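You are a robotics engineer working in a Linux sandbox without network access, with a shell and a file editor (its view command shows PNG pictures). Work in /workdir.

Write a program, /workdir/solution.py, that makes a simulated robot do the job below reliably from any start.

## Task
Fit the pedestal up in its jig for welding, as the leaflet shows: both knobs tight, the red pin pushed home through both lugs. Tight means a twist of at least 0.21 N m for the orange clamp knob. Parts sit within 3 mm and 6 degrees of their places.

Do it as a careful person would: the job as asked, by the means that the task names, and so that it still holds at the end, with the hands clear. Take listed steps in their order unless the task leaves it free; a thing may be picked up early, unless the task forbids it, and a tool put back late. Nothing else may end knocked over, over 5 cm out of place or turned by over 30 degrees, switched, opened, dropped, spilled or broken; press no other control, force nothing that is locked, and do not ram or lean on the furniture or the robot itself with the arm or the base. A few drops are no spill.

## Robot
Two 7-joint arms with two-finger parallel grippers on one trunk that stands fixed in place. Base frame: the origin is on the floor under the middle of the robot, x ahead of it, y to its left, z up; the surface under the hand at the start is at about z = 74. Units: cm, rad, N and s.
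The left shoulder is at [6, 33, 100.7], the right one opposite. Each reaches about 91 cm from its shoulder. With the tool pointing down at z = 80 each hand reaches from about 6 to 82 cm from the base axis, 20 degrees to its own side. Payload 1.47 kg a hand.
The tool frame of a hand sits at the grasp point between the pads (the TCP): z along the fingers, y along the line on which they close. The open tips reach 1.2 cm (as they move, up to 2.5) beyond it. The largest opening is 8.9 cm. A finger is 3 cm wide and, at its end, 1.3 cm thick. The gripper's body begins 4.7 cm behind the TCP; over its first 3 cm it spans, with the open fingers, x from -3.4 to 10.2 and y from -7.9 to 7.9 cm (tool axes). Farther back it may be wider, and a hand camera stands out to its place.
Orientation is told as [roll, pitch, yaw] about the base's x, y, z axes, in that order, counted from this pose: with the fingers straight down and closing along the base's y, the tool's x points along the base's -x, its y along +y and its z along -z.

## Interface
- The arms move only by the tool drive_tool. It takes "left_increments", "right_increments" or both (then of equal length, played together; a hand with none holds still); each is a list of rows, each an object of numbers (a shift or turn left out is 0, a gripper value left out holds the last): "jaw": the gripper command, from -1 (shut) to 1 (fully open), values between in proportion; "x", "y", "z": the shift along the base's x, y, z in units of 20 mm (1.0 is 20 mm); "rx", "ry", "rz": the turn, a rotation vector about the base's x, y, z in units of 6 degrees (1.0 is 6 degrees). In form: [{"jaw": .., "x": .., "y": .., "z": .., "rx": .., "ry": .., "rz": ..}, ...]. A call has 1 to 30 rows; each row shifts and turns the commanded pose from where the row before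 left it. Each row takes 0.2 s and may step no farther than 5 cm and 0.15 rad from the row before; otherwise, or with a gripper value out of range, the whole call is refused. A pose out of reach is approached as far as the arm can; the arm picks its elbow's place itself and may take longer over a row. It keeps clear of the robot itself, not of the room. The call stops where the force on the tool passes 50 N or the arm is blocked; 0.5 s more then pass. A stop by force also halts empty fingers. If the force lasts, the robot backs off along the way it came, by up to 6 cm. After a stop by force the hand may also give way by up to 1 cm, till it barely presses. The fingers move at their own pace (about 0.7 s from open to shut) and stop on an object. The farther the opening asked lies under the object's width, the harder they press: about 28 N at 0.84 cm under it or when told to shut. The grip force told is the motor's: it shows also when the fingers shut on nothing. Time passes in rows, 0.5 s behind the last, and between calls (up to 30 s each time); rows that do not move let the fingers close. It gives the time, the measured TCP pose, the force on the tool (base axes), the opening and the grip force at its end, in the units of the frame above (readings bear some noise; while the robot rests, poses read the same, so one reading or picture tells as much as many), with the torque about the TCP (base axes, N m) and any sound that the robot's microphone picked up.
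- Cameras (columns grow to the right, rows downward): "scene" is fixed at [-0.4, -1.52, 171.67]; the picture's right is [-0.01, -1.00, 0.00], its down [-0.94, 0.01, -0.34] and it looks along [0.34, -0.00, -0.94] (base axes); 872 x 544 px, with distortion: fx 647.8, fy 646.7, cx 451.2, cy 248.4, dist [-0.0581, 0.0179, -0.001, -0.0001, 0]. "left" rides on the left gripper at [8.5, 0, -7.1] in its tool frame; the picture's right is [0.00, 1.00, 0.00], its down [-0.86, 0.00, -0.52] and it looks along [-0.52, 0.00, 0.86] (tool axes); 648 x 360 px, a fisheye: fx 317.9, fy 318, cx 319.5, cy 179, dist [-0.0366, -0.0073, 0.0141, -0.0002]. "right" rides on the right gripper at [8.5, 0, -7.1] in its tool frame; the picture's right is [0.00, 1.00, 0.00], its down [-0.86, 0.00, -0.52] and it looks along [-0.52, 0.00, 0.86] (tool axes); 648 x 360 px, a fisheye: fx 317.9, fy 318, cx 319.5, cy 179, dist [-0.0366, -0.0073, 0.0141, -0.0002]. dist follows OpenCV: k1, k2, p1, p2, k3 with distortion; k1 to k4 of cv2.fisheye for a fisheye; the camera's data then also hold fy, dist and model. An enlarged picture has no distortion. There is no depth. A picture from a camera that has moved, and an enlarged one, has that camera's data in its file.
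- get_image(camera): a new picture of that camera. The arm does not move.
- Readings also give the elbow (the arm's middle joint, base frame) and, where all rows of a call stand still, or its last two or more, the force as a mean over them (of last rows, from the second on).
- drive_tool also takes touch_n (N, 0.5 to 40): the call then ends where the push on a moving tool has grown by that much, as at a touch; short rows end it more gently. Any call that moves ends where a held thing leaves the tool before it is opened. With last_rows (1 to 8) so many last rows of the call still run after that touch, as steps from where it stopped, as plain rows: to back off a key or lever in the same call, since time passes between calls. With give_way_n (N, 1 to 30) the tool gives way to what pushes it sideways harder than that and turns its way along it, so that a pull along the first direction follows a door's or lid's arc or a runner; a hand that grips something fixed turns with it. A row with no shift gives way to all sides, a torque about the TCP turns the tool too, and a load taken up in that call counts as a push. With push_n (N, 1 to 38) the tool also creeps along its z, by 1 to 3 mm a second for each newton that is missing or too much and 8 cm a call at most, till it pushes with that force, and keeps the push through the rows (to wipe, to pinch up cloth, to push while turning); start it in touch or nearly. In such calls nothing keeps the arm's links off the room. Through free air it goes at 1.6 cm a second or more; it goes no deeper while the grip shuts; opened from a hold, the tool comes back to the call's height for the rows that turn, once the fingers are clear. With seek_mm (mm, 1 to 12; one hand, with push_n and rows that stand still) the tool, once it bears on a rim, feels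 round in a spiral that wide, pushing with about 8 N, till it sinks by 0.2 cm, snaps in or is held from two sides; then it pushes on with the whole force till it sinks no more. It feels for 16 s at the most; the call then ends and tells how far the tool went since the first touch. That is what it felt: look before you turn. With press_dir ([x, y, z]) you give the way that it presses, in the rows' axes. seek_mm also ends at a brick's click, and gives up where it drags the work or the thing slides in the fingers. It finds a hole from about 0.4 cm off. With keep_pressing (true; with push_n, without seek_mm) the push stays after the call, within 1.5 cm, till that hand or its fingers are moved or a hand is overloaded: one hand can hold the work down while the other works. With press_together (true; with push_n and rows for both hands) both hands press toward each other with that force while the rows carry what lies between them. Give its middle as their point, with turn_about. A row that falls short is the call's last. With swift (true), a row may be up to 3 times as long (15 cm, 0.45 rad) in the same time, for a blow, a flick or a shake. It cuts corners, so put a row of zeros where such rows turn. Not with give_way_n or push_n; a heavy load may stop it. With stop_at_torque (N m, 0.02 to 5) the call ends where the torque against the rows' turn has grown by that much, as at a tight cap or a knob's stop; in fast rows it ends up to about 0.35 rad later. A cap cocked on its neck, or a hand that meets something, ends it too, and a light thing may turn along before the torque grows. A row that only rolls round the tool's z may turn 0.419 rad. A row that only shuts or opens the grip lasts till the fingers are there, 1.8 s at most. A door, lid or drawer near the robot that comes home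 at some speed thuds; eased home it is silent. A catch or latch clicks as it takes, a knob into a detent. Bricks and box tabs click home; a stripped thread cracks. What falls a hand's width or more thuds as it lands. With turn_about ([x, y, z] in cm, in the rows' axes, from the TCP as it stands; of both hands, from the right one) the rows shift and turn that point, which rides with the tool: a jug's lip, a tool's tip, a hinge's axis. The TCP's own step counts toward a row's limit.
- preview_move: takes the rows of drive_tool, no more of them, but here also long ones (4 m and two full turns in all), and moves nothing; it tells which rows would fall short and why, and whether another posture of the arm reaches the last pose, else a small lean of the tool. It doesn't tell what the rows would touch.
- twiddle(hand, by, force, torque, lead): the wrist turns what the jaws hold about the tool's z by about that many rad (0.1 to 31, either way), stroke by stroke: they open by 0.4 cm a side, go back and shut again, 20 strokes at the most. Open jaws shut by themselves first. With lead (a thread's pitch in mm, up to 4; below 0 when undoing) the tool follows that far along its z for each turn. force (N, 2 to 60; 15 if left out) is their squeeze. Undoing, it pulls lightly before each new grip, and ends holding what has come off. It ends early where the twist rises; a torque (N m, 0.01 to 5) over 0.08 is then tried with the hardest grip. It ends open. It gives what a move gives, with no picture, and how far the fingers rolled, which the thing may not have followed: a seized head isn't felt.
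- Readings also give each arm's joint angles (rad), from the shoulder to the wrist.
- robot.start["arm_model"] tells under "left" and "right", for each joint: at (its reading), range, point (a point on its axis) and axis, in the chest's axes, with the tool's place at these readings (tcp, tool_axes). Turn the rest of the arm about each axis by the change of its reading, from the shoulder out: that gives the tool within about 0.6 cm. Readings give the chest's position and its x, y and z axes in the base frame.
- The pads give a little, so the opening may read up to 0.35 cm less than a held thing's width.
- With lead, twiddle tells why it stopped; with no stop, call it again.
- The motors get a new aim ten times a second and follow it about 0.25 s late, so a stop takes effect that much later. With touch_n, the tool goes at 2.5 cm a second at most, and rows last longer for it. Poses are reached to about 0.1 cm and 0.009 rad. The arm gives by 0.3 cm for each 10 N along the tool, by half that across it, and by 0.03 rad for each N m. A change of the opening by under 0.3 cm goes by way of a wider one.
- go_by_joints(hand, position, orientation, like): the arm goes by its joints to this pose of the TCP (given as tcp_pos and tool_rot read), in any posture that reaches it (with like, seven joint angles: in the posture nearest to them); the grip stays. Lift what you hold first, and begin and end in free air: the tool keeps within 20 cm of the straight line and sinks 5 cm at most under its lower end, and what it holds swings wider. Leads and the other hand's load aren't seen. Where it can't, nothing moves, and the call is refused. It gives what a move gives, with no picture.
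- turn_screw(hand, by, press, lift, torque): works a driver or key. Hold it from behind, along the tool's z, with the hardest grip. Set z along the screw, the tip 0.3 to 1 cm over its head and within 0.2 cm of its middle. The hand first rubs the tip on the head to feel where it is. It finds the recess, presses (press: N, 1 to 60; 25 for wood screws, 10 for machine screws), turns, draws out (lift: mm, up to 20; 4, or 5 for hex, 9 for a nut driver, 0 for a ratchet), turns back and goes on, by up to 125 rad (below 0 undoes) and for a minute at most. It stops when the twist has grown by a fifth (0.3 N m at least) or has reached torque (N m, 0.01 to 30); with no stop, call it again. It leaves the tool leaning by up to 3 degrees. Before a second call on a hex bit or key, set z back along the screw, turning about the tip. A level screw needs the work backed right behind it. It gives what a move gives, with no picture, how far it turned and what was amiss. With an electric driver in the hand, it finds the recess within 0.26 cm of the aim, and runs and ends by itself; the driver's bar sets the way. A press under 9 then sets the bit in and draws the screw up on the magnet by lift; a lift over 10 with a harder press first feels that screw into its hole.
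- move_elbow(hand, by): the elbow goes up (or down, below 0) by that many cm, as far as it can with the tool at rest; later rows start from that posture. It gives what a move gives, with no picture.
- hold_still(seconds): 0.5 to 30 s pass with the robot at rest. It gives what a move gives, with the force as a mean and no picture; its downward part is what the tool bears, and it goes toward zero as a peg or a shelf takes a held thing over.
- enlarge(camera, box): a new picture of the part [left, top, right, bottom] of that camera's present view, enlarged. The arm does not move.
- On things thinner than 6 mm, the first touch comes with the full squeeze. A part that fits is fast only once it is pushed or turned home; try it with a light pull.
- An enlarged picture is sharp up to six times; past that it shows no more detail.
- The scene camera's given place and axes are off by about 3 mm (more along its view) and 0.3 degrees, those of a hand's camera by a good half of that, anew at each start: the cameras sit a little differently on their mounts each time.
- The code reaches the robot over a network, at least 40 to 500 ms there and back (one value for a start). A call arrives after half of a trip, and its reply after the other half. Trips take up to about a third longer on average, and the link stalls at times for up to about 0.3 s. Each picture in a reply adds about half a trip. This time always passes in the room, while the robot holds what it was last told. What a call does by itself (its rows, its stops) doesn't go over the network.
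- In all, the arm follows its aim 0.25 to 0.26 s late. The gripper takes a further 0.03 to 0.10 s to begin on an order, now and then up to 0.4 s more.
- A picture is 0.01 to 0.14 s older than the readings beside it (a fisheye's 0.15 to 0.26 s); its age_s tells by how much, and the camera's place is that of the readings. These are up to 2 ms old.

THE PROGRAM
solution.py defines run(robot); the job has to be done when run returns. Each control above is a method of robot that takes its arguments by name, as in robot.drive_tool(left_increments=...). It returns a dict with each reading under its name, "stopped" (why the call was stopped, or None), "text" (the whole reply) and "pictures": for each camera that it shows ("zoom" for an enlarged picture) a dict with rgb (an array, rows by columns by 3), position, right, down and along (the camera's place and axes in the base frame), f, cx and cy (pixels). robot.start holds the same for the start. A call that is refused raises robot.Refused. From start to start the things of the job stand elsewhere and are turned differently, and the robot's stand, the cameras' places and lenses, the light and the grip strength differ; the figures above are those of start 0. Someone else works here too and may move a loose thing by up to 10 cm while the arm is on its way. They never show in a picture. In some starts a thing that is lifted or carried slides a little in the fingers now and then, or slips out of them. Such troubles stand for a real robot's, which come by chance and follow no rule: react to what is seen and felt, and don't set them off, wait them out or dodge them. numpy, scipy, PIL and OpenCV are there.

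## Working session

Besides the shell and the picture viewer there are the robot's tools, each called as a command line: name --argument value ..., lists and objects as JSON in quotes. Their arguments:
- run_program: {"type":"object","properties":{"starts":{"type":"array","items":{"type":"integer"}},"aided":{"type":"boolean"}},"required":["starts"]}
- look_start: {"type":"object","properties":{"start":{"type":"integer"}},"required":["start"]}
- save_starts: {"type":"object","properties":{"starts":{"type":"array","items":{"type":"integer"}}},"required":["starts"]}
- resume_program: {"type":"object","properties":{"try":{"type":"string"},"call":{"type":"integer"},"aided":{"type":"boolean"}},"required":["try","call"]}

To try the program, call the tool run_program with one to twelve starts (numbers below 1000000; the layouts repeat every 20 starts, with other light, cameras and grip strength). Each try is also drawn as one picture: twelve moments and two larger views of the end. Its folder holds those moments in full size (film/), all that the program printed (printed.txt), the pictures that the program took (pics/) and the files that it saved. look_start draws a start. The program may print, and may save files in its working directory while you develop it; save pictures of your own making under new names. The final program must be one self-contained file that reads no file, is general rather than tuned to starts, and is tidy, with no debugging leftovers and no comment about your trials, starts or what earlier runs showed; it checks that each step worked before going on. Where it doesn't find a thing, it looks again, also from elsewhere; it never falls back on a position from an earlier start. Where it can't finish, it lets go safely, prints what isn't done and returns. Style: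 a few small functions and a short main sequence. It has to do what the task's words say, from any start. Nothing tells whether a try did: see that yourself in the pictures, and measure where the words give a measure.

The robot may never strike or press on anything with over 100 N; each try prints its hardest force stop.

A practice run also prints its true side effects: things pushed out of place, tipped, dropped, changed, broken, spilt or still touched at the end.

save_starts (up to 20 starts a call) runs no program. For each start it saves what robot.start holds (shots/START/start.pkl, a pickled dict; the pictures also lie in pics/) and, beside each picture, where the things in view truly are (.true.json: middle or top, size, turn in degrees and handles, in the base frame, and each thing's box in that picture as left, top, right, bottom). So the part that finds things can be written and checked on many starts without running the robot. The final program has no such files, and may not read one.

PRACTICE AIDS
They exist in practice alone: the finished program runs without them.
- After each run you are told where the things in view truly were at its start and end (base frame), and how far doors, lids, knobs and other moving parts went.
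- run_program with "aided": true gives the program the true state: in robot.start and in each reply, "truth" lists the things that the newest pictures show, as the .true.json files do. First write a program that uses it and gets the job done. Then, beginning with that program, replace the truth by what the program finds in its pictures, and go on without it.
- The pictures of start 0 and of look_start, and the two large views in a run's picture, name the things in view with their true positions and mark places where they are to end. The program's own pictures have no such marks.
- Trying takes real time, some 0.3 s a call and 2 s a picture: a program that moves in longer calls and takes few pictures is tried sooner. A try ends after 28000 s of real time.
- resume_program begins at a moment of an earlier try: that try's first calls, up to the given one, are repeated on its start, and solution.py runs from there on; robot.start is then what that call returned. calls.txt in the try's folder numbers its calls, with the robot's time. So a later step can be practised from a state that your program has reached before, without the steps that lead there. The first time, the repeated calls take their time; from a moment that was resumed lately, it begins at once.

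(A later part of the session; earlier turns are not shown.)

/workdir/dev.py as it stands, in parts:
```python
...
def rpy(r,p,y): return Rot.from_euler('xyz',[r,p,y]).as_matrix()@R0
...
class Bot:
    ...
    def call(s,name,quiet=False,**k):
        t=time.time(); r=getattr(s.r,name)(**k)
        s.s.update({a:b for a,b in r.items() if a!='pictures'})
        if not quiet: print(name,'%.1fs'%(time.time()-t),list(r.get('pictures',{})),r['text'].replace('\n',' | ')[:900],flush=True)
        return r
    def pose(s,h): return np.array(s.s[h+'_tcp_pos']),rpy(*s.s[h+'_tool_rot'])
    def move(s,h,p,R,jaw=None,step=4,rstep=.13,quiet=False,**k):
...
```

```bash
cd /workdir; sed -E 's/left_[^|]*\|//g; s/chest.*//' runs/003_start2/printed.txt | cut -c1-520; ls runs/003_start2/pics/*.png
cat > mont.py <<'E'
import sys
from PIL import Image
def mont(out,files,cols=2,w=None):
    ims=[Image.open(f).convert('RGB') for f in files]
    if w: ims=[i.resize((w,int(i.height*w/i.width))) for i in ims]
    W=max(i.width for i in ims);H=max(i.height for i in ims)
    m=Image.new('RGB',(W*cols,H*((len(ims)+cols-1)//cols)))
    for k,i in enumerate(ims): m.paste(i,((k%cols)*W,(k//cols)*H))
    m.save(out)
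if __name__=='__main__':
    a=sys.argv[1:]
    mont('/workdir/my/m.png',a[2:],int(a[0]),int(a[1]) or None)
E
```

```text
drive_tool 1.6s [] t: 2.3 |         right_tcp_pos: [39.92, -35.27, 108.3] | right_tool_rot: [0.0, 0.0, 0.0] | right_force: [0.0, -1.4, 0.1] | right_ft_torque: [0.02, 0.01, 0.03] | right_width: 8.88 | right_grasp_force: 0.0 | right_joint angles: [-1.129, -0.709, 0.723, 2.126, 0.445, 1.587, 2.609] | right_elbow: [2.43, -17.06, 125.27] | left joints allow a turn about the tool's z of: [1.396, -6.283] | 
drive_tool 1.3s [] t: 3.9 |         right_tcp_pos: [34.87, -20.09, 110.05] | right_tool_rot: [-0.004, -0.002, 0.0] | right_force: [0.5, -0.5, -0.3] | right_ft_torque: [-0.02, -0.01, -0.01] | right_width: 8.88 | right_grasp_force: 0.0 | right_joint angles: [-0.918, -0.958, 0.745, 2.101, 0.604, 1.799, 2.868] | right_elbow: [-4.24, -13.72, 120.68] | right joints allow a turn about the tool's z of: [0.873, -6.283] | 
get_image 2.1s ['right'] taken
drive_tool 0.7s [] t: 5.0 |         right_tcp_pos: [35.03, -19.99, 110.05] | right_tool_rot: [0.0, 0.0, 0.0] | right_force: [0.3, 0.5, 0.3] | right_ft_torque: [0.01, -0.02, 0.02] | right_width: 8.88 | right_grasp_force: 0.0 | right_joint angles: [-0.922, -0.953, 0.749, 2.098, 0.606, 1.798, 2.869] | right_elbow: [-4.39, -13.58, 120.82] | right joints allow a turn about the tool's z of: [0.873, -6.283] | 
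drive_tool 0.9s [] t: 5.8 |         right_tcp_pos: [35.11, -19.98, 109.96] | right_tool_rot: [0.0, 0.0, 0.0] | right_force: [-0.1, -0.5, 0.2] | right_ft_torque: [0.0, 0.03, -0.01] | right_width: 8.88 | right_grasp_force: 0.1 | right_joint angles: [-0.923, -0.951, 0.752, 2.098, 0.607, 1.794, 2.869] | right_elbow: [-4.3, -13.55, 120.52] | right joints allow a turn about the tool's z of: [0.873, -6.283] | 
drive_tool 2.3s [] t: 7.5 |         right_tcp_pos: [33.05, -15.08, 110.01] | right_tool_rot: [0.0, 0.394, 0.002] | right_force: [0.1, 0.2, 0.8] | right_ft_torque: [0.02, -0.01, -0.01] | right_width: 8.88 | right_grasp_force: 0.1 | right_joint angles: [-1.264, -0.899, 1.019, 1.787, 0.658, 2.225, 2.871] | right_elbow: [3.79, -11.52, 120.96] | right joints allow a turn about the tool's z of: [0.698, -6.283] | 
get_image 2.2s ['right'] taken
enlarge 2.1s ['zoom'] 0.48 times; it has an f, cx and cy of its own
{'position': array([ 27.86, -15.11, 119.79]), 'right': array([-0.0019,  1.    ,  0.0036]), 'down': array([0.9894, 0.0014, 0.1448]), 'along': array([ 0.1448,  0.0038, -0.9894]), 'f': 151.1, 'cx': 323.8, 'cy': 323.8, 'age_s': 0.249, 'rgb': (648, 648, 3)}
enlarge 1.8s ['zoom'] 1.52 times; it has an f, cx and cy of its own
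{'position': array([ 27.86, -15.12, 119.79]), 'right': array([-0.0018,  1.    ,  0.004 ]), 'down': array([0.9895, 0.0012, 0.1448]), 'along': array([ 0.1448,  0.0042, -0.9895]), 'f': 484.1, 'cx': 312.4, 'cy': 430.9, 'age_s': 0.235, 'rgb': (648, 648, 3)}
enlarge 2.0s ['zoom'] 0.90 times; it has an f, cx and cy of its own
{'position': array([ 27.86, -15.13, 119.79]), 'right': array([-0.0018,  1.    ,  0.0041]), 'down': array([0.9895, 0.0012, 0.1448]), 'along': array([ 0.1448,  0.0044, -0.9894]), 'f': 287.2, 'cx': 31.9, 'cy': 615.8, 'age_s': 0.231, 'rgb': (648, 648, 3)}
preview_move 0.6s [] right hand would fall short: row 1 (row 1: the arm would meet the robot's body; short by 0.0 cm and 0.89 rad; another posture of the arm reaches the last pose)
preview_move 0.3s [] every row is in reach
go_by_joints 1.8s [] t: 10.9 |         right_tcp_pos: [38.01, -11.94, 92.07] | right_tool_rot: [0.0, 0.0, 1.567] | right_force: [-0.3, -0.1, 0.3] | right_ft_torque: [-0.01, 0.0, -0.03] | right_width: 8.88 | right_grasp_force: 0.0 | right_joint angles: [-0.04, -0.281, 0.595, 2.421, 0.19, 0.963, 2.002] | right_elbow: [2.04, -29.86, 130.2] | 
get_image 2.9s ['right'] taken
enlarge 2.1s ['zoom'] 1.52 times; it has an f, cx and cy of its own
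drive_tool 1.0s [] t: 12.6 |          right_tcp_pos: [38.01, -11.98, 91.94] | right_tool_rot: [0.0, -0.002, 1.566] | right_force: [0.1, 0.1, 0.4] | right_mean force: [0.08, 0.07, -0.16] | right_ft_torque: [-0.02, 0.01, 0.01] | right_width: 6.69 | right_grasp_force: 0.1 | right_joint angles: [-0.04, -0.281, 0.597, 2.424, 0.192, 0.958, 2.002] | right_elbow: [2.04, -29.86, 130.2] | right joints allow a turn about the tool's z of: [1.745, -5.236] | 
get_image 2.0s ['right'] taken
enlarge 1.8s ['zoom'] 3.39 times; it has an f, cx and cy of its own
drive_tool 0.8s [] t: 14.1 |          right_tcp_pos: [38.01, -11.98, 91.95] | right_tool_rot: [0.0, -0.002, 1.566] | right_force: [0.0, 0.2, 0.6] | right_mean force: [0.04, -0.03, 0.01] | right_ft_torque: [0.07, 0.0, 0.0] | right_width: 4.48 | right_grasp_force: 0.0 | right_joint angles: [-0.042, -0.281, 0.597, 2.424, 0.192, 0.958, 2.002] | right_elbow: [2.04, -29.86, 130.2] | right joints allow a turn about the tool's z of: [1.745, -5.236] | 
get_image 1.9s ['right'] taken
enlarge 1.6s ['zoom'] 3.39 times; it has an f, cx and cy of its own
drive_tool 1.0s [] t: 15.8 |          right_tcp_pos: [38.01, -11.98, 91.95] | right_tool_rot: [0.0, -0.002, 1.566] | right_force: [-0.4, 0.1, -0.2] | right_mean force: [-0.05, 0.03, 0.21] | right_ft_torque: [0.0, 0.01, -0.01] | right_width: 2.2 | right_grasp_force: 0.0 | right_joint angles: [-0.042, -0.281, 0.597, 2.424, 0.192, 0.958, 2.002] | right_elbow: [2.04, -29.86, 130.2] | right joints allow a turn about the tool's z of: [1.745, -5.236] | 
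get_image 1.9s ['right'] taken
enlarge 1.5s ['zoom'] 3.39 times; it has an f, cx and cy of its own
drive_tool 1.0s [] t: 17.2 |          right_tcp_pos: [38.01, -11.98, 91.95] | right_tool_rot: [0.0, -0.002, 1.566] | right_force: [-0.4, 0.1, 0.0] | right_mean force: [0.0, 0.24, -0.26] | right_ft_torque: [0.01, 0.05, 0.03] | right_width: 0.81 | right_grasp_force: 0.1 | right_joint angles: [-0.04, -0.281, 0.597, 2.424, 0.192, 0.958, 2.002] | right_elbow: [2.04, -29.86, 130.2] | right joints allow a turn about the tool's z of: [1.745, -5.236] | 
get_image 1.8s ['right'] taken
enlarge 2.0s ['zoom'] 3.39 times; it has an f, cx and cy of its own
drive_tool 0.8s [] t: 18.7 |          right_tcp_pos: [38.01, -11.98, 91.95] | right_tool_rot: [0.0, -0.002, 1.566] | right_force: [-0.1, -0.1, -0.4] | right_mean force: [0.05, 0.13, -0.11] | right_ft_torque: [0.03, -0.01, -0.02] | right_width: 0.01 | right_grasp_force: 19.8 | right_joint angles: [-0.042, -0.281, 0.597, 2.424, 0.192, 0.958, 2.002] | right_elbow: [2.04, -29.86, 130.2] | right joints allow a turn about the tool's z of: [1.745, -5.236] | 
get_image 1.9s ['right'] taken
enlarge 1.6s ['zoom'] 3.39 times; it has an f, cx and cy of its own
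hold_still 1.1s [] t: 20.8 |          right_tcp_pos: [38.01, -11.98, 91.95] | right_tool_rot: [0.0, -0.002, 1.566] | right_force: [0.6, -0.1, 0.0] | right_mean force: [-0.03, -0.06, -0.09] | right_ft_torque: [-0.02, 0.02, -0.02] | right_width: 0.01 | right_grasp_force: 19.8 | right_joint angles: [-0.042, -0.281, 0.597, 2.424, 0.192, 0.958, 2.002] | right_elbow: [2.04, -29.86, 130.2] | 
runs/003_start2/pics/000_left.png
runs/003_start2/pics/000_right.png
runs/003_start2/pics/000_scene.png
runs/003_start2/pics/003_right.png
runs/003_start2/pics/008_right.png
runs/003_start2/pics/009_zoom.png
runs/003_start2/pics/010_zoom.png
runs/003_start2/pics/011_zoom.png
runs/003_start2/pics/016_right.png
runs/003_start2/pics/017_zoom.png
runs/003_start2/pics/019_right.png
runs/003_start2/pics/020_zoom.png
runs/003_start2/pics/022_right.png
runs/003_start2/pics/023_zoom.png
runs/003_start2/pics/025_right.png
runs/003_start2/pics/026_zoom.png
runs/003_start2/pics/029_right.png
runs/003_start2/pics/030_zoom.png
runs/003_start2/pics/032_right.png
runs/003_start2/pics/033_zoom.png
```

```bash
cd /workdir/runs/003_start2/pics; python3 /workdir/mont.py 3 0 008_right.png 016_right.png 029_right.png 009_zoom.png 010_zoom.png 017_zoom.png; cp /workdir/my/m.png /workdir/my/m2.png;  python3 /workdir/mont.py 3 580 020_zoom.png 023_zoom.png 026_zoom.png 030_zoom.png 033_zoom.png
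```

```text
(no output)
```

View /workdir/my/m2.png

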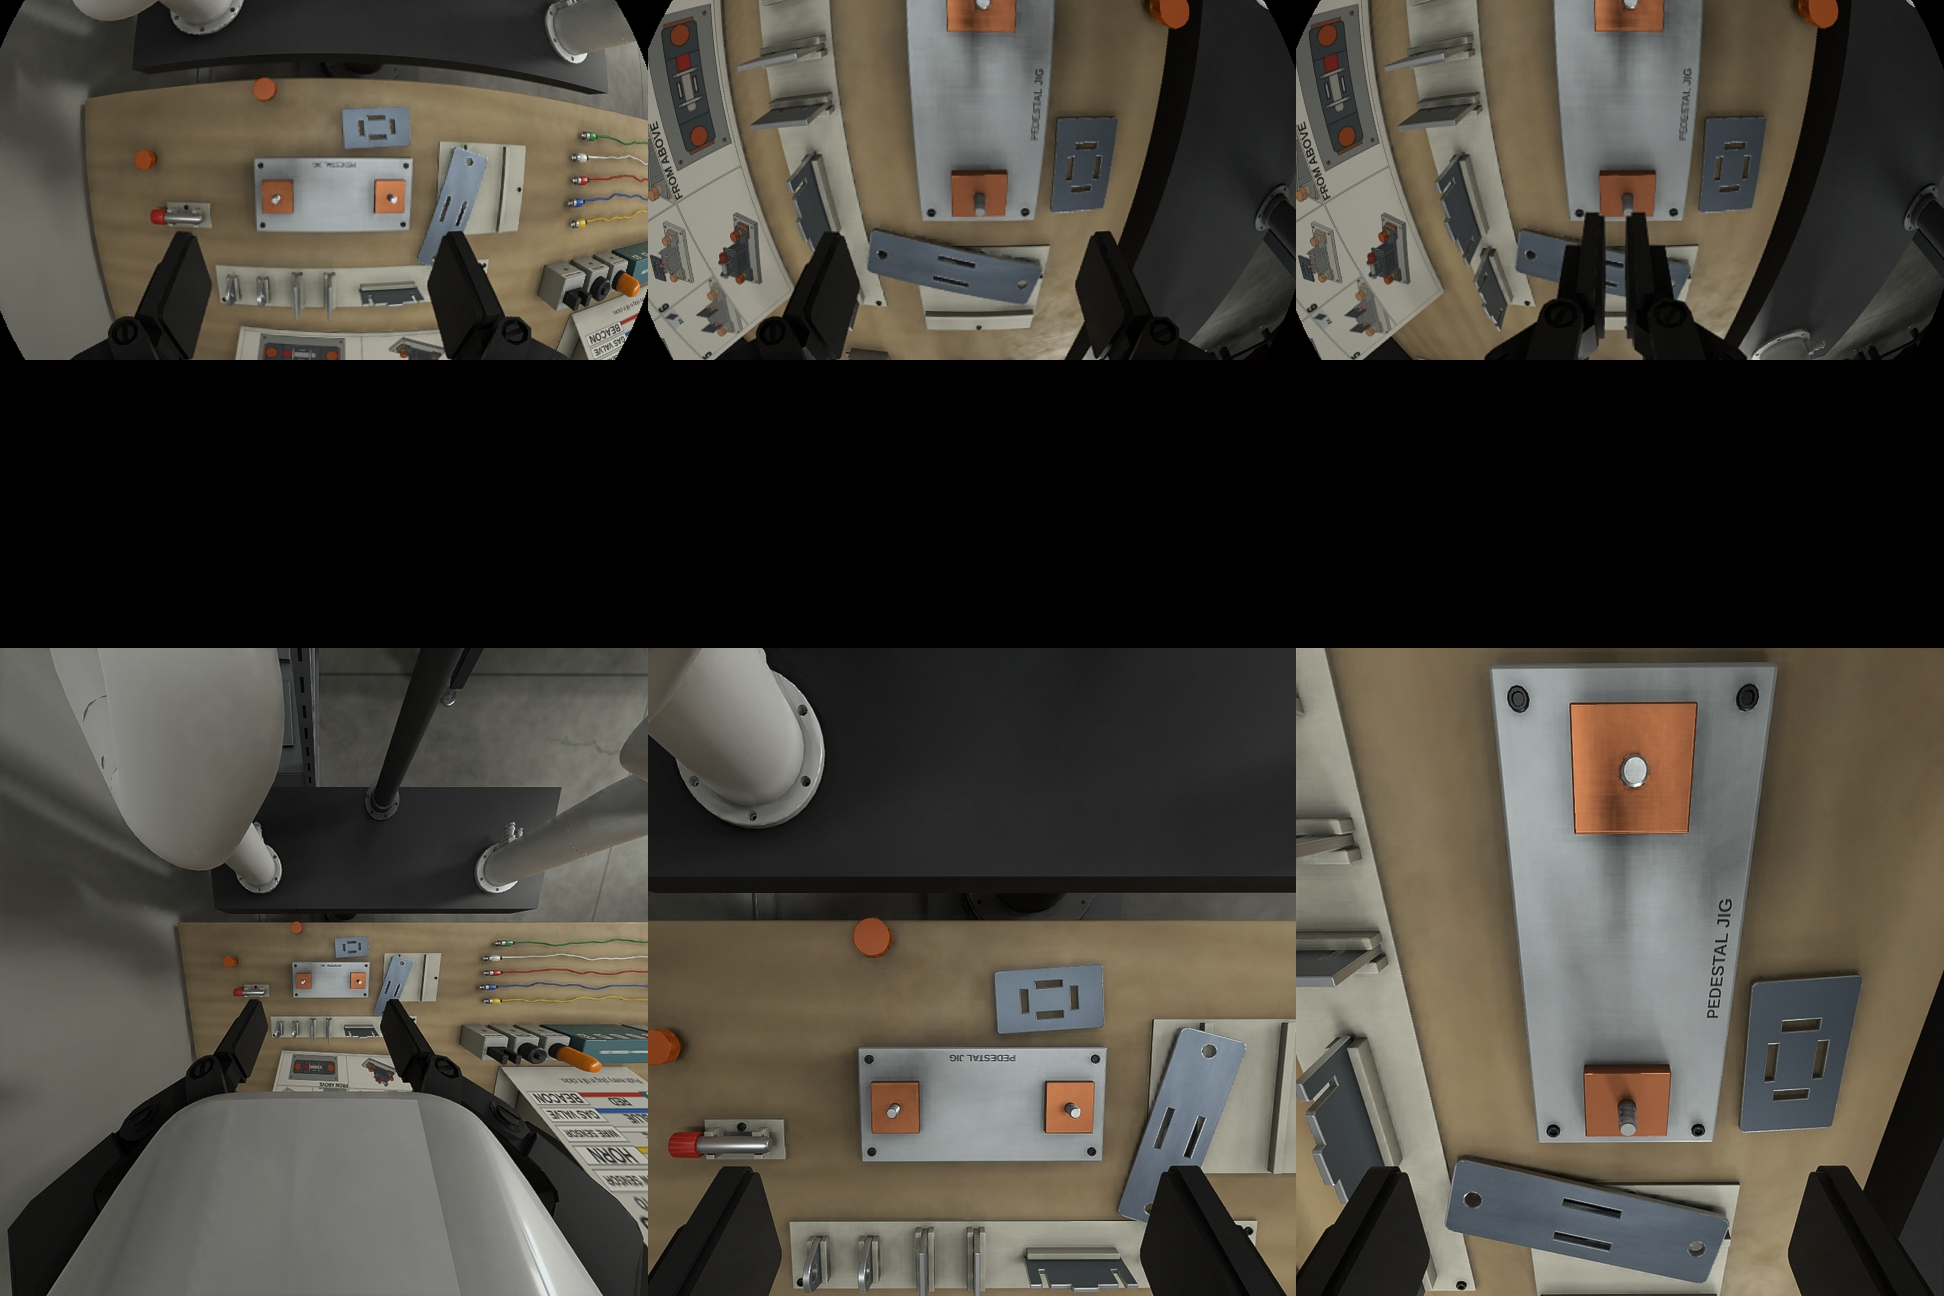

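View /workdir/my/m.png

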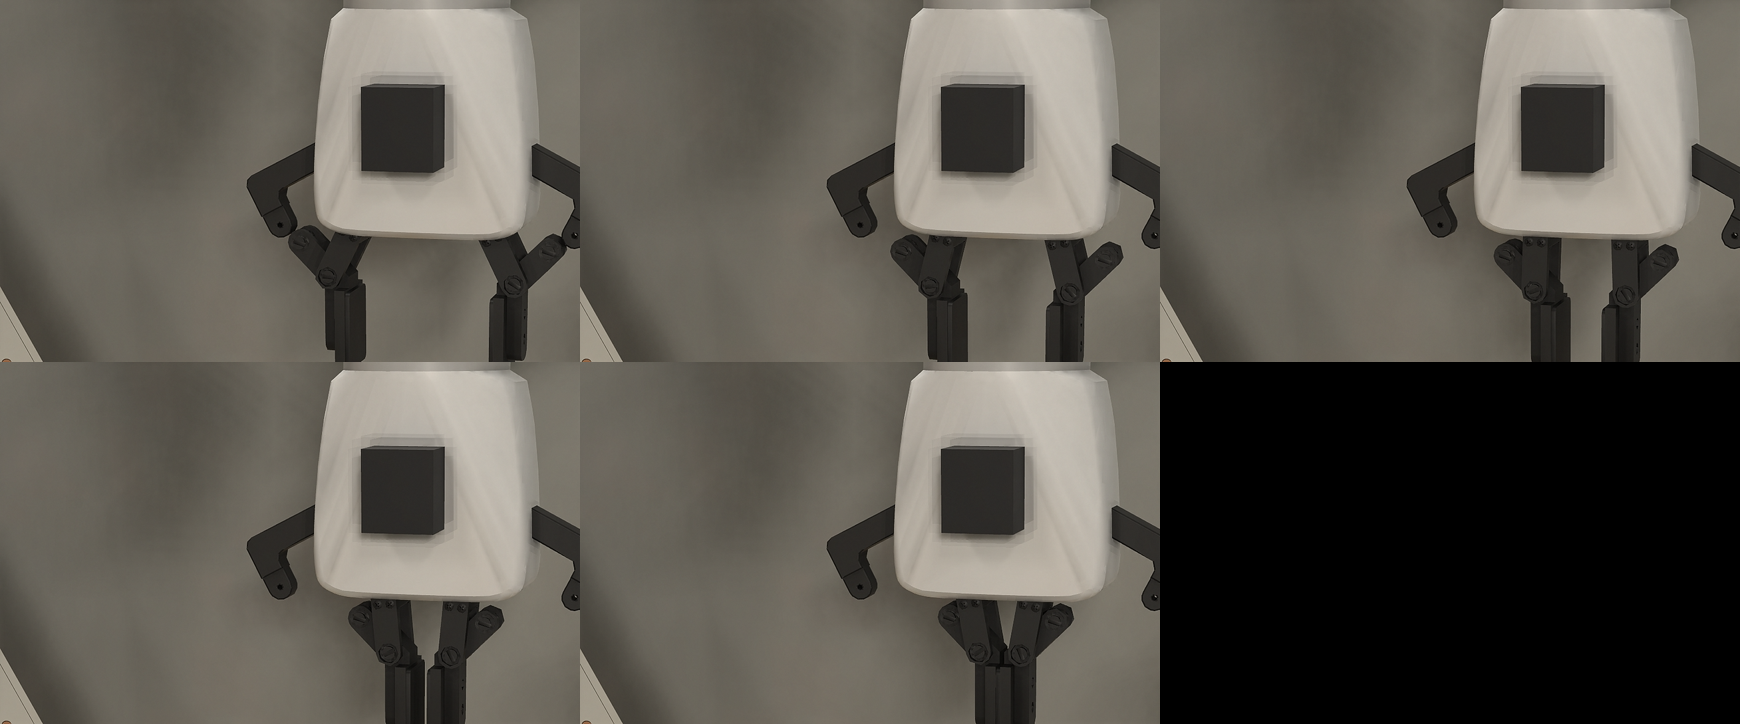

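```bash
cd /workdir; cat >> dev.py <<'E'
    def brief(s,h,tag=''):
        d=s.s; print(tag,'t',d['t'],d[h+'_tcp_pos'],d[h+'_tool_rot'],'F',d[h+'_force'],d.get(h+'_mean force'),'T',d[h+'_ft_torque'],'w',d[h+'_width'],d[h+'_grasp_force'],d['stopped'],flush=True)
    def jaw(s,h,w):
        return s.call('drive_tool',quiet=True,**{h+'_increments':[dict(jaw=max(-1,min(1,w/4.45-1)))]})
    def goto(s,h,p,r):
        try: s.call('go_by_joints',quiet=True,hand=h,position=list(map(float,p)),orientation=list(map(float,r)))
        except s.r.Refused as e: print('refused',p,r,e); return False
        s.call('hold_still',quiet=True,seconds=.5); return True
    def campose(s,c):
        if c=='scene':
            P=s.r.start['pictures']['scene']; return P['position'],np.array([P['right'],P['down'],P['along']]).T
        p,R=s.pose(c); return p+R@[8.5,0,-7.1],R@np.array([[0,1,0],[-.856,0,-.517],[-.517,0,.856]]).T
    def zoom(s,c,pt,rad):
        o,R=s.campose(c); P=s.r.start['pictures'][c]; q=(np.array(pt)-o)@R
        xy=q[:2]/q[2]; h=rad/np.linalg.norm(q)*P['f']; r=np.linalg.norm(xy); k=P['dist']
        if c=='scene': uv=xy*(1+k[0]*r*r+k[1]*r**4); W,H=872,544; hx=h*1.6
        else: t=np.arctan(r); uv=xy/r*t*(1+k[0]*t*t+k[1]*t**4+k[2]*t**6); W,H=648,360; hx=h
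        u,v=uv*P['f']+[P['cx'],P['cy']]
        box=[max(0,u-hx),max(0,v-h),min(W,u+hx),min(H,v+h)]
        try: return s.call('enlarge',quiet=True,camera=c,box=[int(x) for x in box])
        except s.r.Refused as e: print('zoom refused',box,e)
E
cat > solution.py <<'E'
import sys; sys.path.insert(0,'/workdir')
from dev import *
def run(robot):
    b=Bot(robot); h='right'; q=dict(quiet=True); H=np.pi/2
    b.move('left',[35,38,112],rpy(0,0,0),**q)
    b.goto(h,[33,-32,82],[0,0,0])
    for w in (8.9,7,5.8,4,2,.5,0):
        b.jaw(h,w)
        b.move(h,[33,-32,77.2],rpy(0,0,0),**q)
        b.move(h,[33,-32,74.5],rpy(0,0,0),step=.1,touch_n=3,**q); b.brief(h,'touch %s'%w)
        b.call('hold_still',seconds=.5,**q); b.brief(h)
        b.move(h,[33,-32,79],rpy(0,0,0),**q)
    b.move(h,[38,-20,88],rpy(0,0,0),**q); b.brief(h)
    for ax in 'xyz':
        for d in (.02,.02,.02,.02,.05,.05,-.02,-.02,-.05,-.05,-.05,.2,-.2):
            p0=b.pose(h)[0]
            b.call('drive_tool',right_increments=[{ax:d/2}],**q); print(ax,d,np.round(b.pose(h)[0]-p0,2),b.s[h+'_tool_rot'])
    for i in range(3): b.call('hold_still',seconds=2,**q); b.brief(h)
    for name,p,yaw,show in (('web',[52.5,-4,81.5],H,0),('rib',[52.5,-13.5,80.5],0,0),('lug',[52.5,-24,80.2],0,0),('knob',[31.4,-42.1,78.5],0,H),('pin',[40.4,-40.5,78.2],H,0)):
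        p=np.array(p); up=p+[0,0,9]
        b.goto(h,up+[0,0,3],[0,0,yaw]); b.jaw(h,5 if name in('knob','pin') else 2.2)
        b.zoom(h,p-[0,0,4],7)
        b.move(h,p+[0,0,3],rpy(0,0,yaw),**q);b.move(h,p,rpy(0,0,yaw),step=1,touch_n=5,**q); b.brief(h,name)
        b.jaw(h,0); b.brief(h,'grip')
        b.move(h,up,rpy(0,0,yaw),step=2,**q); b.brief(h,'up')
        pp,R=b.pose(h); b.zoom(h,pp+R@[0,0,4],6)
        S=np.array([40,-2,103.]); a=.29
        b.move(h,S,rpy(0,0,a+(H if name=='pin' else 0)*0+(0 if name!='pin' else H)) if name!='web' else rpy(0,0,a),**q); b.call('hold_still',seconds=.5,**q);b.brief(h,'show')
        b.zoom('scene',S-[0,0,4],4.5)
        b.move(h,S,rpy(.7,0,a) if name=='knob' else rpy(0,0,a) if name=='pin' else rpy(0,0,a+H),**q); b.call('hold_still',seconds=.5,**q);b.brief(h,'show')
        b.zoom('scene',S-[0,0,2],5)
        b.move(h,up,rpy(0,0,yaw),**q); b.move(h,p+[0,0,2],rpy(0,0,yaw),**q);b.move(h,p+[0,0,2],rpy(0,0,yaw),**q)
        b.move(h,p,rpy(0,0,yaw),step=.3,touch_n=5,**q); b.brief(h,'back')
        b.jaw(h,5 if name in('knob','pin') else 2.2); b.move(h,up,rpy(0,0,yaw),**q)
E
```

```text
(no output)
```

run_program --starts '[2]' --aided true

```text
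start 2: the program ran to its end; ended at 240 s after 186 calls; force stops 0; side effects: none; picture: runs/004_start2/film.png
truly, at the start (base frame, cm): long foot plate middle [39.6, 5.6, 75.3], turned -15.0 degrees; short top plate middle [27.2, -6.8, 74.3], turned -86.0 degrees; long web middle [52.5, 8.0, 77.5], turned -90.0 degrees; cross rib middle [52.5, -13.5, 76.9], turned -90.0 degrees; eye lug middle [52.5, -24.0, 76.8], turned -90.0 degrees; long web middle [52.5, -4.0, 77.5], turned -90.0 degrees; cross rib middle [52.5, -18.5, 76.9], turned -90.0 degrees; eye lug middle [52.5, -29.0, 76.8], turned -90.0 degrees; red gauge pin middle [40.4, -37.0, 76.4], turned 0.0 degrees; orange clamp knob middle [21.9, -22.6, 75.6], turned 101.0 degrees; orange clamp knob middle [31.4, -42.1, 75.6], turned 156.0 degrees; pedestal leaflet middle [71.3, -8.3, 87.3], turned -93.0 degrees
truly, at the end (base frame, cm): long foot plate middle [39.6, 5.6, 75.3], turned -15.0 degrees; short top plate middle [27.2, -6.8, 74.3], turned -86.0 degrees; long web middle [52.5, 8.0, 77.5], turned -90.0 degrees; cross rib middle [52.5, -13.5, 76.9], turned -90.0 degrees; eye lug middle [52.4, -24.0, 76.8], turned -90.0 degrees; long web middle [52.5, -4.1, 77.5], turned -90.0 degrees; cross rib middle [52.5, -18.5, 76.9], turned -90.0 degrees; eye lug middle [52.5, -29.0, 76.8], turned -90.0 degrees; red gauge pin middle [40.5, -36.8, 76.4], turned 0.0 degrees; orange clamp knob middle [21.9, -22.6, 75.6], turned 101.0 degrees; orange clamp knob middle [31.3, -42.3, 75.6], turned 156.0 degrees; red plug middle [34.9, 35.7, 74.8], turned 0.0 degrees; blue plug middle [39.3, 35.1, 74.8], turned 0.0 degrees; white plug middle [30.5, 34.8, 74.8], turned 0.0 degrees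; yellow plug middle [43.7, 37.1, 74.8], turned 0.0 degrees; green plug middle [26.1, 37.7, 74.8], turned 0.0 degrees
2, 0.01, -0.02] T [-0.02, -0.03, -0.03] w 2.23 0.1 None
grip t 163.0 [52.53, -23.95, 80.14] [0.004, 0.0, -0.002] F [0.1, -0.3, -0.2] [0.06, -0.51, -0.08] T [-0.09, 0.01, 0.0] w 0.6 24.1 None
up t 165.4 [52.58, -24.13, 89.19] [-0.007, 0.001, -0.002] F [-0.1, -0.2, -1.3] [0.06, -0.51, -0.08] T [0.0, -0.01, 0.02] w 0.6 23.6 None
show t 169.0 [39.83, -1.9, 103.01] [-0.002, 0.002, 0.284] F [-0.3, -0.9, -0.2] [-0.11, -0.13, -0.75] T [0.0, 0.0, -0.02] w 0.6 23.8 None
show t 173.6 [40.08, -2.04, 103.03] [0.005, -0.002, 1.864] F [-0.5, -0.2, -0.1] [-0.33, -0.23, -0.58] T [-0.04, 0.01, 0.0] w 0.6 23.7 None
back t 181.6 [52.52, -23.97, 80.14] [0.003, 0.0, 0.0] F [0.2, -0.1, -0.3] [-0.33, -0.23, -0.58] T [0.02, 0.02, -0.01] w 0.6 24.0 None
knob t 191.2 [31.39, -42.15, 78.59] [0.0, 0.0, 0.0] F [0.8, 0.4, 0.0] [-0.23, -0.05, 0.1] T [0.01, -0.01, 0.0] w 5.01 0.1 None
grip t 192.2 [31.39, -42.16, 78.61] [0.0, 0.0, -0.001] F [0.1, 0.0, 1.0] [-0.27, 0.15, 0.17] T [-0.03, 0.01, -0.01] w 3.12 24.1 None
up t 193.8 [31.5, -42.04, 87.47] [0.0, 0.0, 0.0] F [0.4, -1.3, -0.4] [-0.27, 0.15, 0.17] T [0.0, -0.03, 0.01] w 3.12 23.7 None
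show t 198.0 [40.04, -1.78, 102.97] [-0.003, 0.002, 0.29] F [1.2, -0.2, 0.0] [0.02, -0.18, -0.33] T [0.0, 0.0, -0.01] w 3.12 24.1 None
show t 201.2 [39.92, -2.19, 103.08] [0.7, -0.007, 0.291] F [0.5, 0.0, -1.8] [-0.06, 0.24, -0.51] T [0.0, 0.0, -0.02] w 3.12 23.8 None
back t 208.5 [31.23, -42.21, 78.63] [0.0, -0.005, -0.002] F [0.0, -0.1, -0.6] [-0.06, 0.24, -0.51] T [0.01, 0.01, 0.0] w 3.12 23.7 None
pin t 218.2 [40.28, -40.49, 78.22] [0.0, 0.002, 1.564] F [0.5, -0.6, -0.3] [-0.11, -0.1, -0.36] T [-0.01, 0.0, 0.0] w 5.03 0.1 None
grip t 219.5 [40.39, -40.55, 78.27] [-0.003, 0.002, 1.562] F [2.5, -1.0, -0.3] [1.87, -0.6, -0.06] T [0.02, -0.09, -0.07] w 2.3 24.1 None
up t 221.1 [40.41, -40.44, 87.16] [0.002, 0.003, 1.571] F [-0.1, -0.6, -1.5] [1.87, -0.6, -0.06] T [-0.07, 0.01, 0.0] w 2.3 23.4 None
show t 225.3 [40.07, -2.31, 103.14] [-0.002, -0.005, 1.862] F [0.4, -0.4, -1.7] [0.03, 0.02, -1.78] T [-0.06, 0.01, -0.01] w 2.3 23.4 None
show t 229.9 [39.75, -1.79, 102.85] [0.004, 0.003, 0.298] F [0.0, 0.3, -1.6] [0.23, 0.02, -1.9] T [0.01, 0.03, -0.01] w 2.3 24.2 None
back t 237.8 [40.54, -40.44, 78.26] [-0.002, -0.002, 1.574] F [0.6, 0.3, -1.1] [0.23, 0.02, -1.9] T [-0.01, 0.02, 0.02] w 2.3 24.0 stopped in row 7 (right hand): the force on the tool changed by as much as was asked; the commanded pose now lies on the row's line, as far along as the tool got
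```

```bash
cd /workdir; cat runs/004*/printed.txt | cut -c1-250; ls runs/004*/pics/*.png
```

```text
touch 8.9 t 12.9 [33.05, -32.22, 75.22] [0.0, 0.0, 0.001] F [-0.8, 0.2, 0.4] [-0.17, -0.01, 0.27] T [0.04, -0.01, 0.0] w 8.88 0.1 stopped in row 22 (right hand): the force on the tool changed by as much as was asked; the commanded pose now lies on th
 t 14.1 [33.05, -32.22, 75.22] [0.0, 0.0, 0.001] F [0.1, 0.2, -0.6] [0.25, -0.25, 0.19] T [-0.03, -0.02, 0.01] w 8.88 0.1 None
touch 7 t 20.3 [32.96, -31.82, 75.89] [0.002, 0.002, -0.007] F [-0.6, 1.2, 2.8] [0.07, 0.21, 0.03] T [-0.08, -0.05, 0.0] w 7.0 0.2 stopped in row 14 (right hand): the force on the tool changed by as much as was asked; the commanded pose now lies on t
 t 21.4 [32.97, -31.83, 75.89] [0.002, 0.002, 0.002] F [0.1, -0.2, -1.1] [-0.08, 0.12, 0.08] T [-0.02, -0.02, 0.02] w 7.0 0.2 None
touch 5.8 t 27.4 [33.01, -31.99, 76.15] [-0.002, -0.002, 0.003] F [-0.9, 0.4, -0.8] [-0.13, -0.02, -0.09] T [0.03, 0.02, 0.01] w 5.79 0.1 stopped in row 13 (right hand): the force on the tool changed by as much as was asked; the commanded pose now li
 t 28.6 [33.01, -31.99, 76.15] [-0.002, -0.002, 0.003] F [-0.3, -0.8, 0.6] [0.1, 0.18, 0.33] T [0.01, -0.05, -0.01] w 5.79 0.2 None
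touch 4 t 33.8 [33.08, -31.98, 76.4] [0.002, 0.002, 0.003] F [-0.9, 1.0, 2.1] [-0.14, -0.1, -0.1] T [-0.05, 0.01, -0.02] w 4.0 0.0 stopped in row 9 (right hand): the force on the tool changed by as much as was asked; the commanded pose now lies on th
 t 34.9 [33.09, -31.99, 76.4] [0.002, 0.002, 0.003] F [0.6, -0.5, -0.6] [-0.08, 0.23, 0.06] T [-0.02, -0.01, -0.01] w 4.0 0.0 None
touch 2 t 40.3 [33.07, -31.94, 76.54] [0.003, 0.0, -0.004] F [-1.4, -0.2, -0.2] [-0.09, 0.05, 0.03] T [0.0, 0.0, 0.0] w 2.0 0.0 stopped in row 10 (right hand): the force on the tool changed by as much as was asked; the commanded pose now lies on the 
 t 41.4 [33.06, -31.94, 76.54] [0.003, 0.0, 0.005] F [-0.5, 0.6, 0.1] [-0.33, 0.21, -0.09] T [0.01, 0.01, 0.02] w 2.0 0.0 None
touch 0.5 t 46.4 [32.98, -31.97, 76.48] [0.003, 0.0, -0.003] F [0.5, 0.3, 0.1] [0.12, 0.07, 0.01] T [0.04, 0.01, -0.03] w 0.41 0.1 stopped in row 8 (right hand): the force on the tool changed by as much as was asked; the commanded pose now lies on th
 t 47.6 [32.99, -31.97, 76.48] [0.003, 0.0, -0.003] F [0.1, 0.3, 0.1] [-0.4, 0.16, -0.17] T [0.0, -0.01, 0.03] w 0.41 0.0 None
touch 0 t 52.8 [32.94, -31.97, 76.46] [-0.005, -0.002, -0.004] F [0.7, 0.5, 0.4] [0.13, 0.09, 0.11] T [0.04, -0.03, 0.01] w 0.0 20.2 stopped in row 9 (right hand): the force on the tool changed by as much as was asked; the commanded pose now lies on 
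 t 54.0 [32.94, -31.97, 76.45] [-0.005, -0.002, -0.004] F [-0.3, 0.2, -0.1] [-0.06, -0.04, -0.06] T [-0.06, 0.03, 0.02] w 0.0 19.9 None
 t 56.4 [38.13, -19.89, 88.11] [-0.004, 0.003, -0.005] F [-0.2, -0.5, 0.6] [-0.06, -0.04, -0.06] T [0.01, -0.01, 0.0] w 0.0 19.9 None
x 0.02 [0.02 0.03 0.  ] [-0.002, 0.004, -0.002]
x 0.02 [-0.01 -0.02 -0.09] [-0.002, 0.004, -0.002]
x 0.02 [0.   0.   0.01] [-0.002, 0.004, -0.002]
x 0.02 [ 0.04 -0.09  0.  ] [-0.002, 0.004, -0.002]
x 0.05 [ 0.12  0.02 -0.02] [-0.002, 0.004, -0.002]
x 0.05 [-0.01  0.02  0.  ] [-0.002, 0.004, -0.002]
x -0.02 [ 0.   -0.01  0.01] [-0.002, 0.004, -0.002]
x -0.02 [-0.03 -0.01 -0.09] [-0.002, 0.005, -0.002]
x -0.05 [-0.05 -0.02  0.08] [-0.002, 0.004, -0.002]
x -0.05 [ 0.03  0.02 -0.03] [-0.002, 0.004, -0.002]
x -0.05 [-0.12 -0.04  0.02] [-0.002, 0.004, -0.002]
x 0.2 [ 0.17  0.04 -0.02] [-0.002, 0.005, -0.002]
x -0.2 [-0.16 -0.02  0.01] [-0.002, 0.004, -0.002]
y 0.02 [-0.09 -0.05  0.01] [-0.002, 0.004, -0.002]
y 0.02 [0.01 0.   0.  ] [-0.002, 0.004, -0.002]
y 0.02 [0. 0. 0.] [-0.002, 0.004, -0.002]
y 0.02 [0.08 0.15 0.01] [-0.002, 0.004, -0.002]
y 0.05 [-0.01 -0.01  0.  ] [-0.002, 0.004, -0.002]
y 0.05 [-0.04  0.09 -0.03] [-0.002, 0.004, -0.002]
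y -0.02 [ 0.01 -0.01  0.01] [-0.002, 0.004, -0.002]
y -0.02 [0.   0.01 0.  ] [-0.002, 0.004, -0.002]
y -0.05 [ 0.03 -0.08  0.02] [-0.002, 0.004, -0.002]
y -0.05 [-0.04 -0.05  0.01] [-0.002, 0.004, -0.002]
y -0.05 [ 0.03 -0.11  0.  ] [-0.002, 0.004, -0.002]
y 0.2 [-0.06  0.19 -0.03] [-0.002, 0.004, -0.002]
y -0.2 [-0.05 -0.23  0.02] [-0.002, 0.004, -0.002]
z 0.02 [0.01 0.01 0.01] [-0.002, 0.004, -0.002]
z 0.02 [ 0.11  0.02 -0.03] [-0.002, 0.004, -0.002]
z 0.02 [-0.01 -0.01  0.01] [-0.002, 0.004, -0.002]
z 0.02 [0.01 0.   0.  ] [-0.002, 0.004, -0.002]
z 0.05 [-0.04  0.13  0.12] [-0.002, 0.004, -0.002]
z 0.05 [ 0.    0.   -0.01] [-0.002, 0.004, -0.002]
z -0.02 [ 0.07 -0.12 -0.01] [-0.002, 0.004, -0.002]
z -0.02 [-0.01  0.01  0.01] [-0.002, 0.004, -0.002]
z -0.05 [0. 0. 0.] [-0.002, 0.004, -0.002]
z -0.05 [-0.04  0.13 -0.12] [-0.002, 0.004, -0.002]
z -0.05 [ 0.02 -0.15  0.01] [-0.002, 0.004, -0.002]
z 0.2 [0.   0.03 0.2 ] [-0.002, 0.004, -0.002]
z -0.2 [-0.02  0.   -0.2 ] [-0.002, 0.005, -0.002]
 t 92.1 [38.1, -20.02, 88.01] [-0.002, 0.004, -0.002] F [0.4, 0.7, -0.6] [0.14, 0.05, -0.02] T [0.0, 0.01, -0.02] w 0.0 19.5 None
 t 94.8 [38.1, -20.02, 88.01] [-0.002, 0.004, -0.002] F [-0.6, 0.3, 0.8] [0.05, 0.03, -0.17] T [-0.02, -0.02, 0.01] w 0.0 19.6 None
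 t 97.4 [38.1, -20.02, 88.01] [-0.002, 0.004, -0.002] F [0.7, -0.5, 0.4] [0.04, 0.01, -0.01] T [0.01, 0.01, 0.02] w 0.0 19.3 None
web t 105.2 [52.49, -3.93, 81.44] [0.003, 0.002, 1.571] F [0.0, -0.6, 0.0] [0.18, -0.24, -0.16] T [0.0, 0.02, -0.02] w 2.2 0.1 None
grip t 106.3 [52.57, -3.92, 81.42] [0.003, 0.002, 1.571] F [-0.2, 0.1, -0.7] [-0.19, -0.02, 0.1] T [-0.03, -0.03, 0.0] w 0.46 22.9 None
up t 107.9 [52.35, -4.02, 90.54] [0.0, 0.0, 1.572] F [-0.4, -0.2, -0.9] [-0.19, -0.02, 0.1] T [0.04, -0.03, 0.04] w 0.46 22.7 None
show t 113.8 [40.08, -1.94, 102.97] [-0.004, -0.007, 0.291] F [0.7, -0.5, -1.1] [0.27, -0.1, -1.76] T [0.02, 0.0, 0.05] w 0.46 23.0 None
show t 118.4 [39.86, -2.04, 103.13] [0.003, 0.002, 1.854] F [0.8, 0.8, -2.0] [-0.08, -0.02, -1.62] T [0.02, -0.01, -0.03] w 0.46 23.3 None
back t 123.8 [52.63, -4.04, 82.84] [-0.003, 0.002, 1.576] F [1.1, 0.0, -0.1] [-0.08, -0.02, -1.62] T [0.0, -0.02, 0.04] w 0.46 23.2 stopped in row 5 (right hand): the force on the tool changed by as much as was asked; the commanded pose now lies on t
rib t 133.8 [52.44, -13.58, 80.44] [-0.007, -0.002, -0.002] F [0.4, -0.4, 0.3] [-0.13, -0.1, -0.13] T [-0.05, -0.01, 0.02] w 2.2 0.0 None
grip t 134.9 [52.44, -13.53, 80.45] [-0.005, -0.004, 0.0] F [-0.3, -0.2, 0.6] [0.07, 0.35, 0.39] T [0.01, -0.05, 0.03] w 0.5 23.4 None
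up t 136.6 [52.49, -13.5, 89.57] [0.0, 0.007, -0.002] F [0.3, 0.1, -0.6] [0.07, 0.35, 0.39] T [0.0, 0.01, 0.01] w 0.5 22.8 None
show t 139.8 [40.01, -1.97, 103.03] [0.0, -0.005, 0.293] F [-0.1, 0.8, -1.4] [0.24, -0.02, -0.81] T [-0.01, 0.0, 0.0] w 0.5 22.5 None
show t 144.4 [40.05, -1.95, 102.95] [0.002, -0.001, 1.86] F [0.6, 0.7, -1.4] [-0.23, -0.12, -0.92] T [-0.02, 0.02, 0.0] w 0.5 22.4 None
back t 152.2 [52.44, -13.47, 80.51] [0.003, -0.004, -0.003] F [-0.6, 0.2, -1.2] [-0.23, -0.12, -0.92] T [-0.02, 0.01, -0.02] w 0.5 23.4 None
lug t 161.7 [52.52, -23.93, 80.13] [0.004, 0.0, -0.002] F [0.2, -0.2, 0.0] [0.12, 0.01, -0.02] T [-0.02, -0.03, -0.03] w 2.23 0.1 None
grip t 163.0 [52.53, -23.95, 80.14] [0.004, 0.0, -0.002] F [0.1, -0.3, -0.2] [0.06, -0.51, -0.08] T [-0.09, 0.01, 0.0] w 0.6 24.1 None
up t 165.4 [52.58, -24.13, 89.19] [-0.007, 0.001, -0.002] F [-0.1, -0.2, -1.3] [0.06, -0.51, -0.08] T [0.0, -0.01, 0.02] w 0.6 23.6 None
show t 169.0 [39.83, -1.9, 103.01] [-0.002, 0.002, 0.284] F [-0.3, -0.9, -0.2] [-0.11, -0.13, -0.75] T [0.0, 0.0, -0.02] w 0.6 23.8 None
show t 173.6 [40.08, -2.04, 103.03] [0.005, -0.002, 1.864] F [-0.5, -0.2, -0.1] [-0.33, -0.23, -0.58] T [-0.04, 0.01, 0.0] w 0.6 23.7 None
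back t 181.6 [52.52, -23.97, 80.14] [0.003, 0.0, 0.0] F [0.2, -0.1, -0.3] [-0.33, -0.23, -0.58] T [0.02, 0.02, -0.01] w 0.6 24.0 None
knob t 191.2 [31.39, -42.15, 78.59] [0.0, 0.0, 0.0] F [0.8, 0.4, 0.0] [-0.23, -0.05, 0.1] T [0.01, -0.01, 0.0] w 5.01 0.1 None
grip t 192.2 [31.39, -42.16, 78.61] [0.0, 0.0, -0.001] F [0.1, 0.0, 1.0] [-0.27, 0.15, 0.17] T [-0.03, 0.01, -0.01] w 3.12 24.1 None
up t 193.8 [31.5, -42.04, 87.47] [0.0, 0.0, 0.0] F [0.4, -1.3, -0.4] [-0.27, 0.15, 0.17] T [0.0, -0.03, 0.01] w 3.12 23.7 None
show t 198.0 [40.04, -1.78, 102.97] [-0.003, 0.002, 0.29] F [1.2, -0.2, 0.0] [0.02, -0.18, -0.33] T [0.0, 0.0, -0.01] w 3.12 24.1 None
show t 201.2 [39.92, -2.19, 103.08] [0.7, -0.007, 0.291] F [0.5, 0.0, -1.8] [-0.06, 0.24, -0.51] T [0.0, 0.0, -0.02] w 3.12 23.8 None
back t 208.5 [31.23, -42.21, 78.63] [0.0, -0.005, -0.002] F [0.0, -0.1, -0.6] [-0.06, 0.24, -0.51] T [0.01, 0.01, 0.0] w 3.12 23.7 None
pin t 218.2 [40.28, -40.49, 78.22] [0.0, 0.002, 1.564] F [0.5, -0.6, -0.3] [-0.11, -0.1, -0.36] T [-0.01, 0.0, 0.0] w 5.03 0.1 None
grip t 219.5 [40.39, -40.55, 78.27] [-0.003, 0.002, 1.562] F [2.5, -1.0, -0.3] [1.87, -0.6, -0.06] T [0.02, -0.09, -0.07] w 2.3 24.1 None
up t 221.1 [40.41, -40.44, 87.16] [0.002, 0.003, 1.571] F [-0.1, -0.6, -1.5] [1.87, -0.6, -0.06] T [-0.07, 0.01, 0.0] w 2.3 23.4 None
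show t 225.3 [40.07, -2.31, 103.14] [-0.002, -0.005, 1.862] F [0.4, -0.4, -1.7] [0.03, 0.02, -1.78] T [-0.06, 0.01, -0.01] w 2.3 23.4 None
show t 229.9 [39.75, -1.79, 102.85] [0.004, 0.003, 0.298] F [0.0, 0.3, -1.6] [0.23, 0.02, -1.9] T [0.01, 0.03, -0.01] w 2.3 24.2 None
back t 237.8 [40.54, -40.44, 78.26] [-0.002, -0.002, 1.574] F [0.6, 0.3, -1.1] [0.23, 0.02, -1.9] T [-0.01, 0.02, 0.02] w 2.3 24.0 stopped in row 7 (right hand): the force on the tool changed by as much as was asked; the commanded pose now lies on th
runs/004_start2/pics/000_left.png
runs/004_start2/pics/000_right.png
runs/004_start2/pics/000_scene.png
runs/004_start2/pics/101_zoom.png
runs/004_start2/pics/107_zoom.png
runs/004_start2/pics/111_zoom.png
runs/004_start2/pics/114_zoom.png
runs/004_start2/pics/126_zoom.png
runs/004_start2/pics/132_zoom.png
runs/004_start2/pics/135_zoom.png
runs/004_start2/pics/139_zoom.png
runs/004_start2/pics/150_zoom.png
runs/004_start2/pics/156_zoom.png
runs/004_start2/pics/159_zoom.png
runs/004_start2/pics/163_zoom.png
runs/004_start2/pics/174_zoom.png
runs/004_start2/pics/180_zoom.png
runs/004_start2/pics/183_zoom.png
runs/004_start2/pics/186_zoom.png
runs/004_start2/pics/197_zoom.png
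runs/004_start2/pics/203_zoom.png
runs/004_start2/pics/206_zoom.png
runs/004_start2/pics/210_zoom.png
```

```bash
cd /workdir/runs/004_start2/pics; python3 /workdir/mont.py 2 0 111_zoom.png 135_zoom.png 159_zoom.png 186_zoom.png 183_zoom.png 210_zoom.png; cp /workdir/my/m.png /workdir/my/m2.png;  python3 /workdir/mont.py 4 450 107_zoom.png 132_zoom.png 156_zoom.png 180_zoom.png 203_zoom.png 101_zoom.png 126_zoom.png 150_zoom.png
```

```text
(no output)
```

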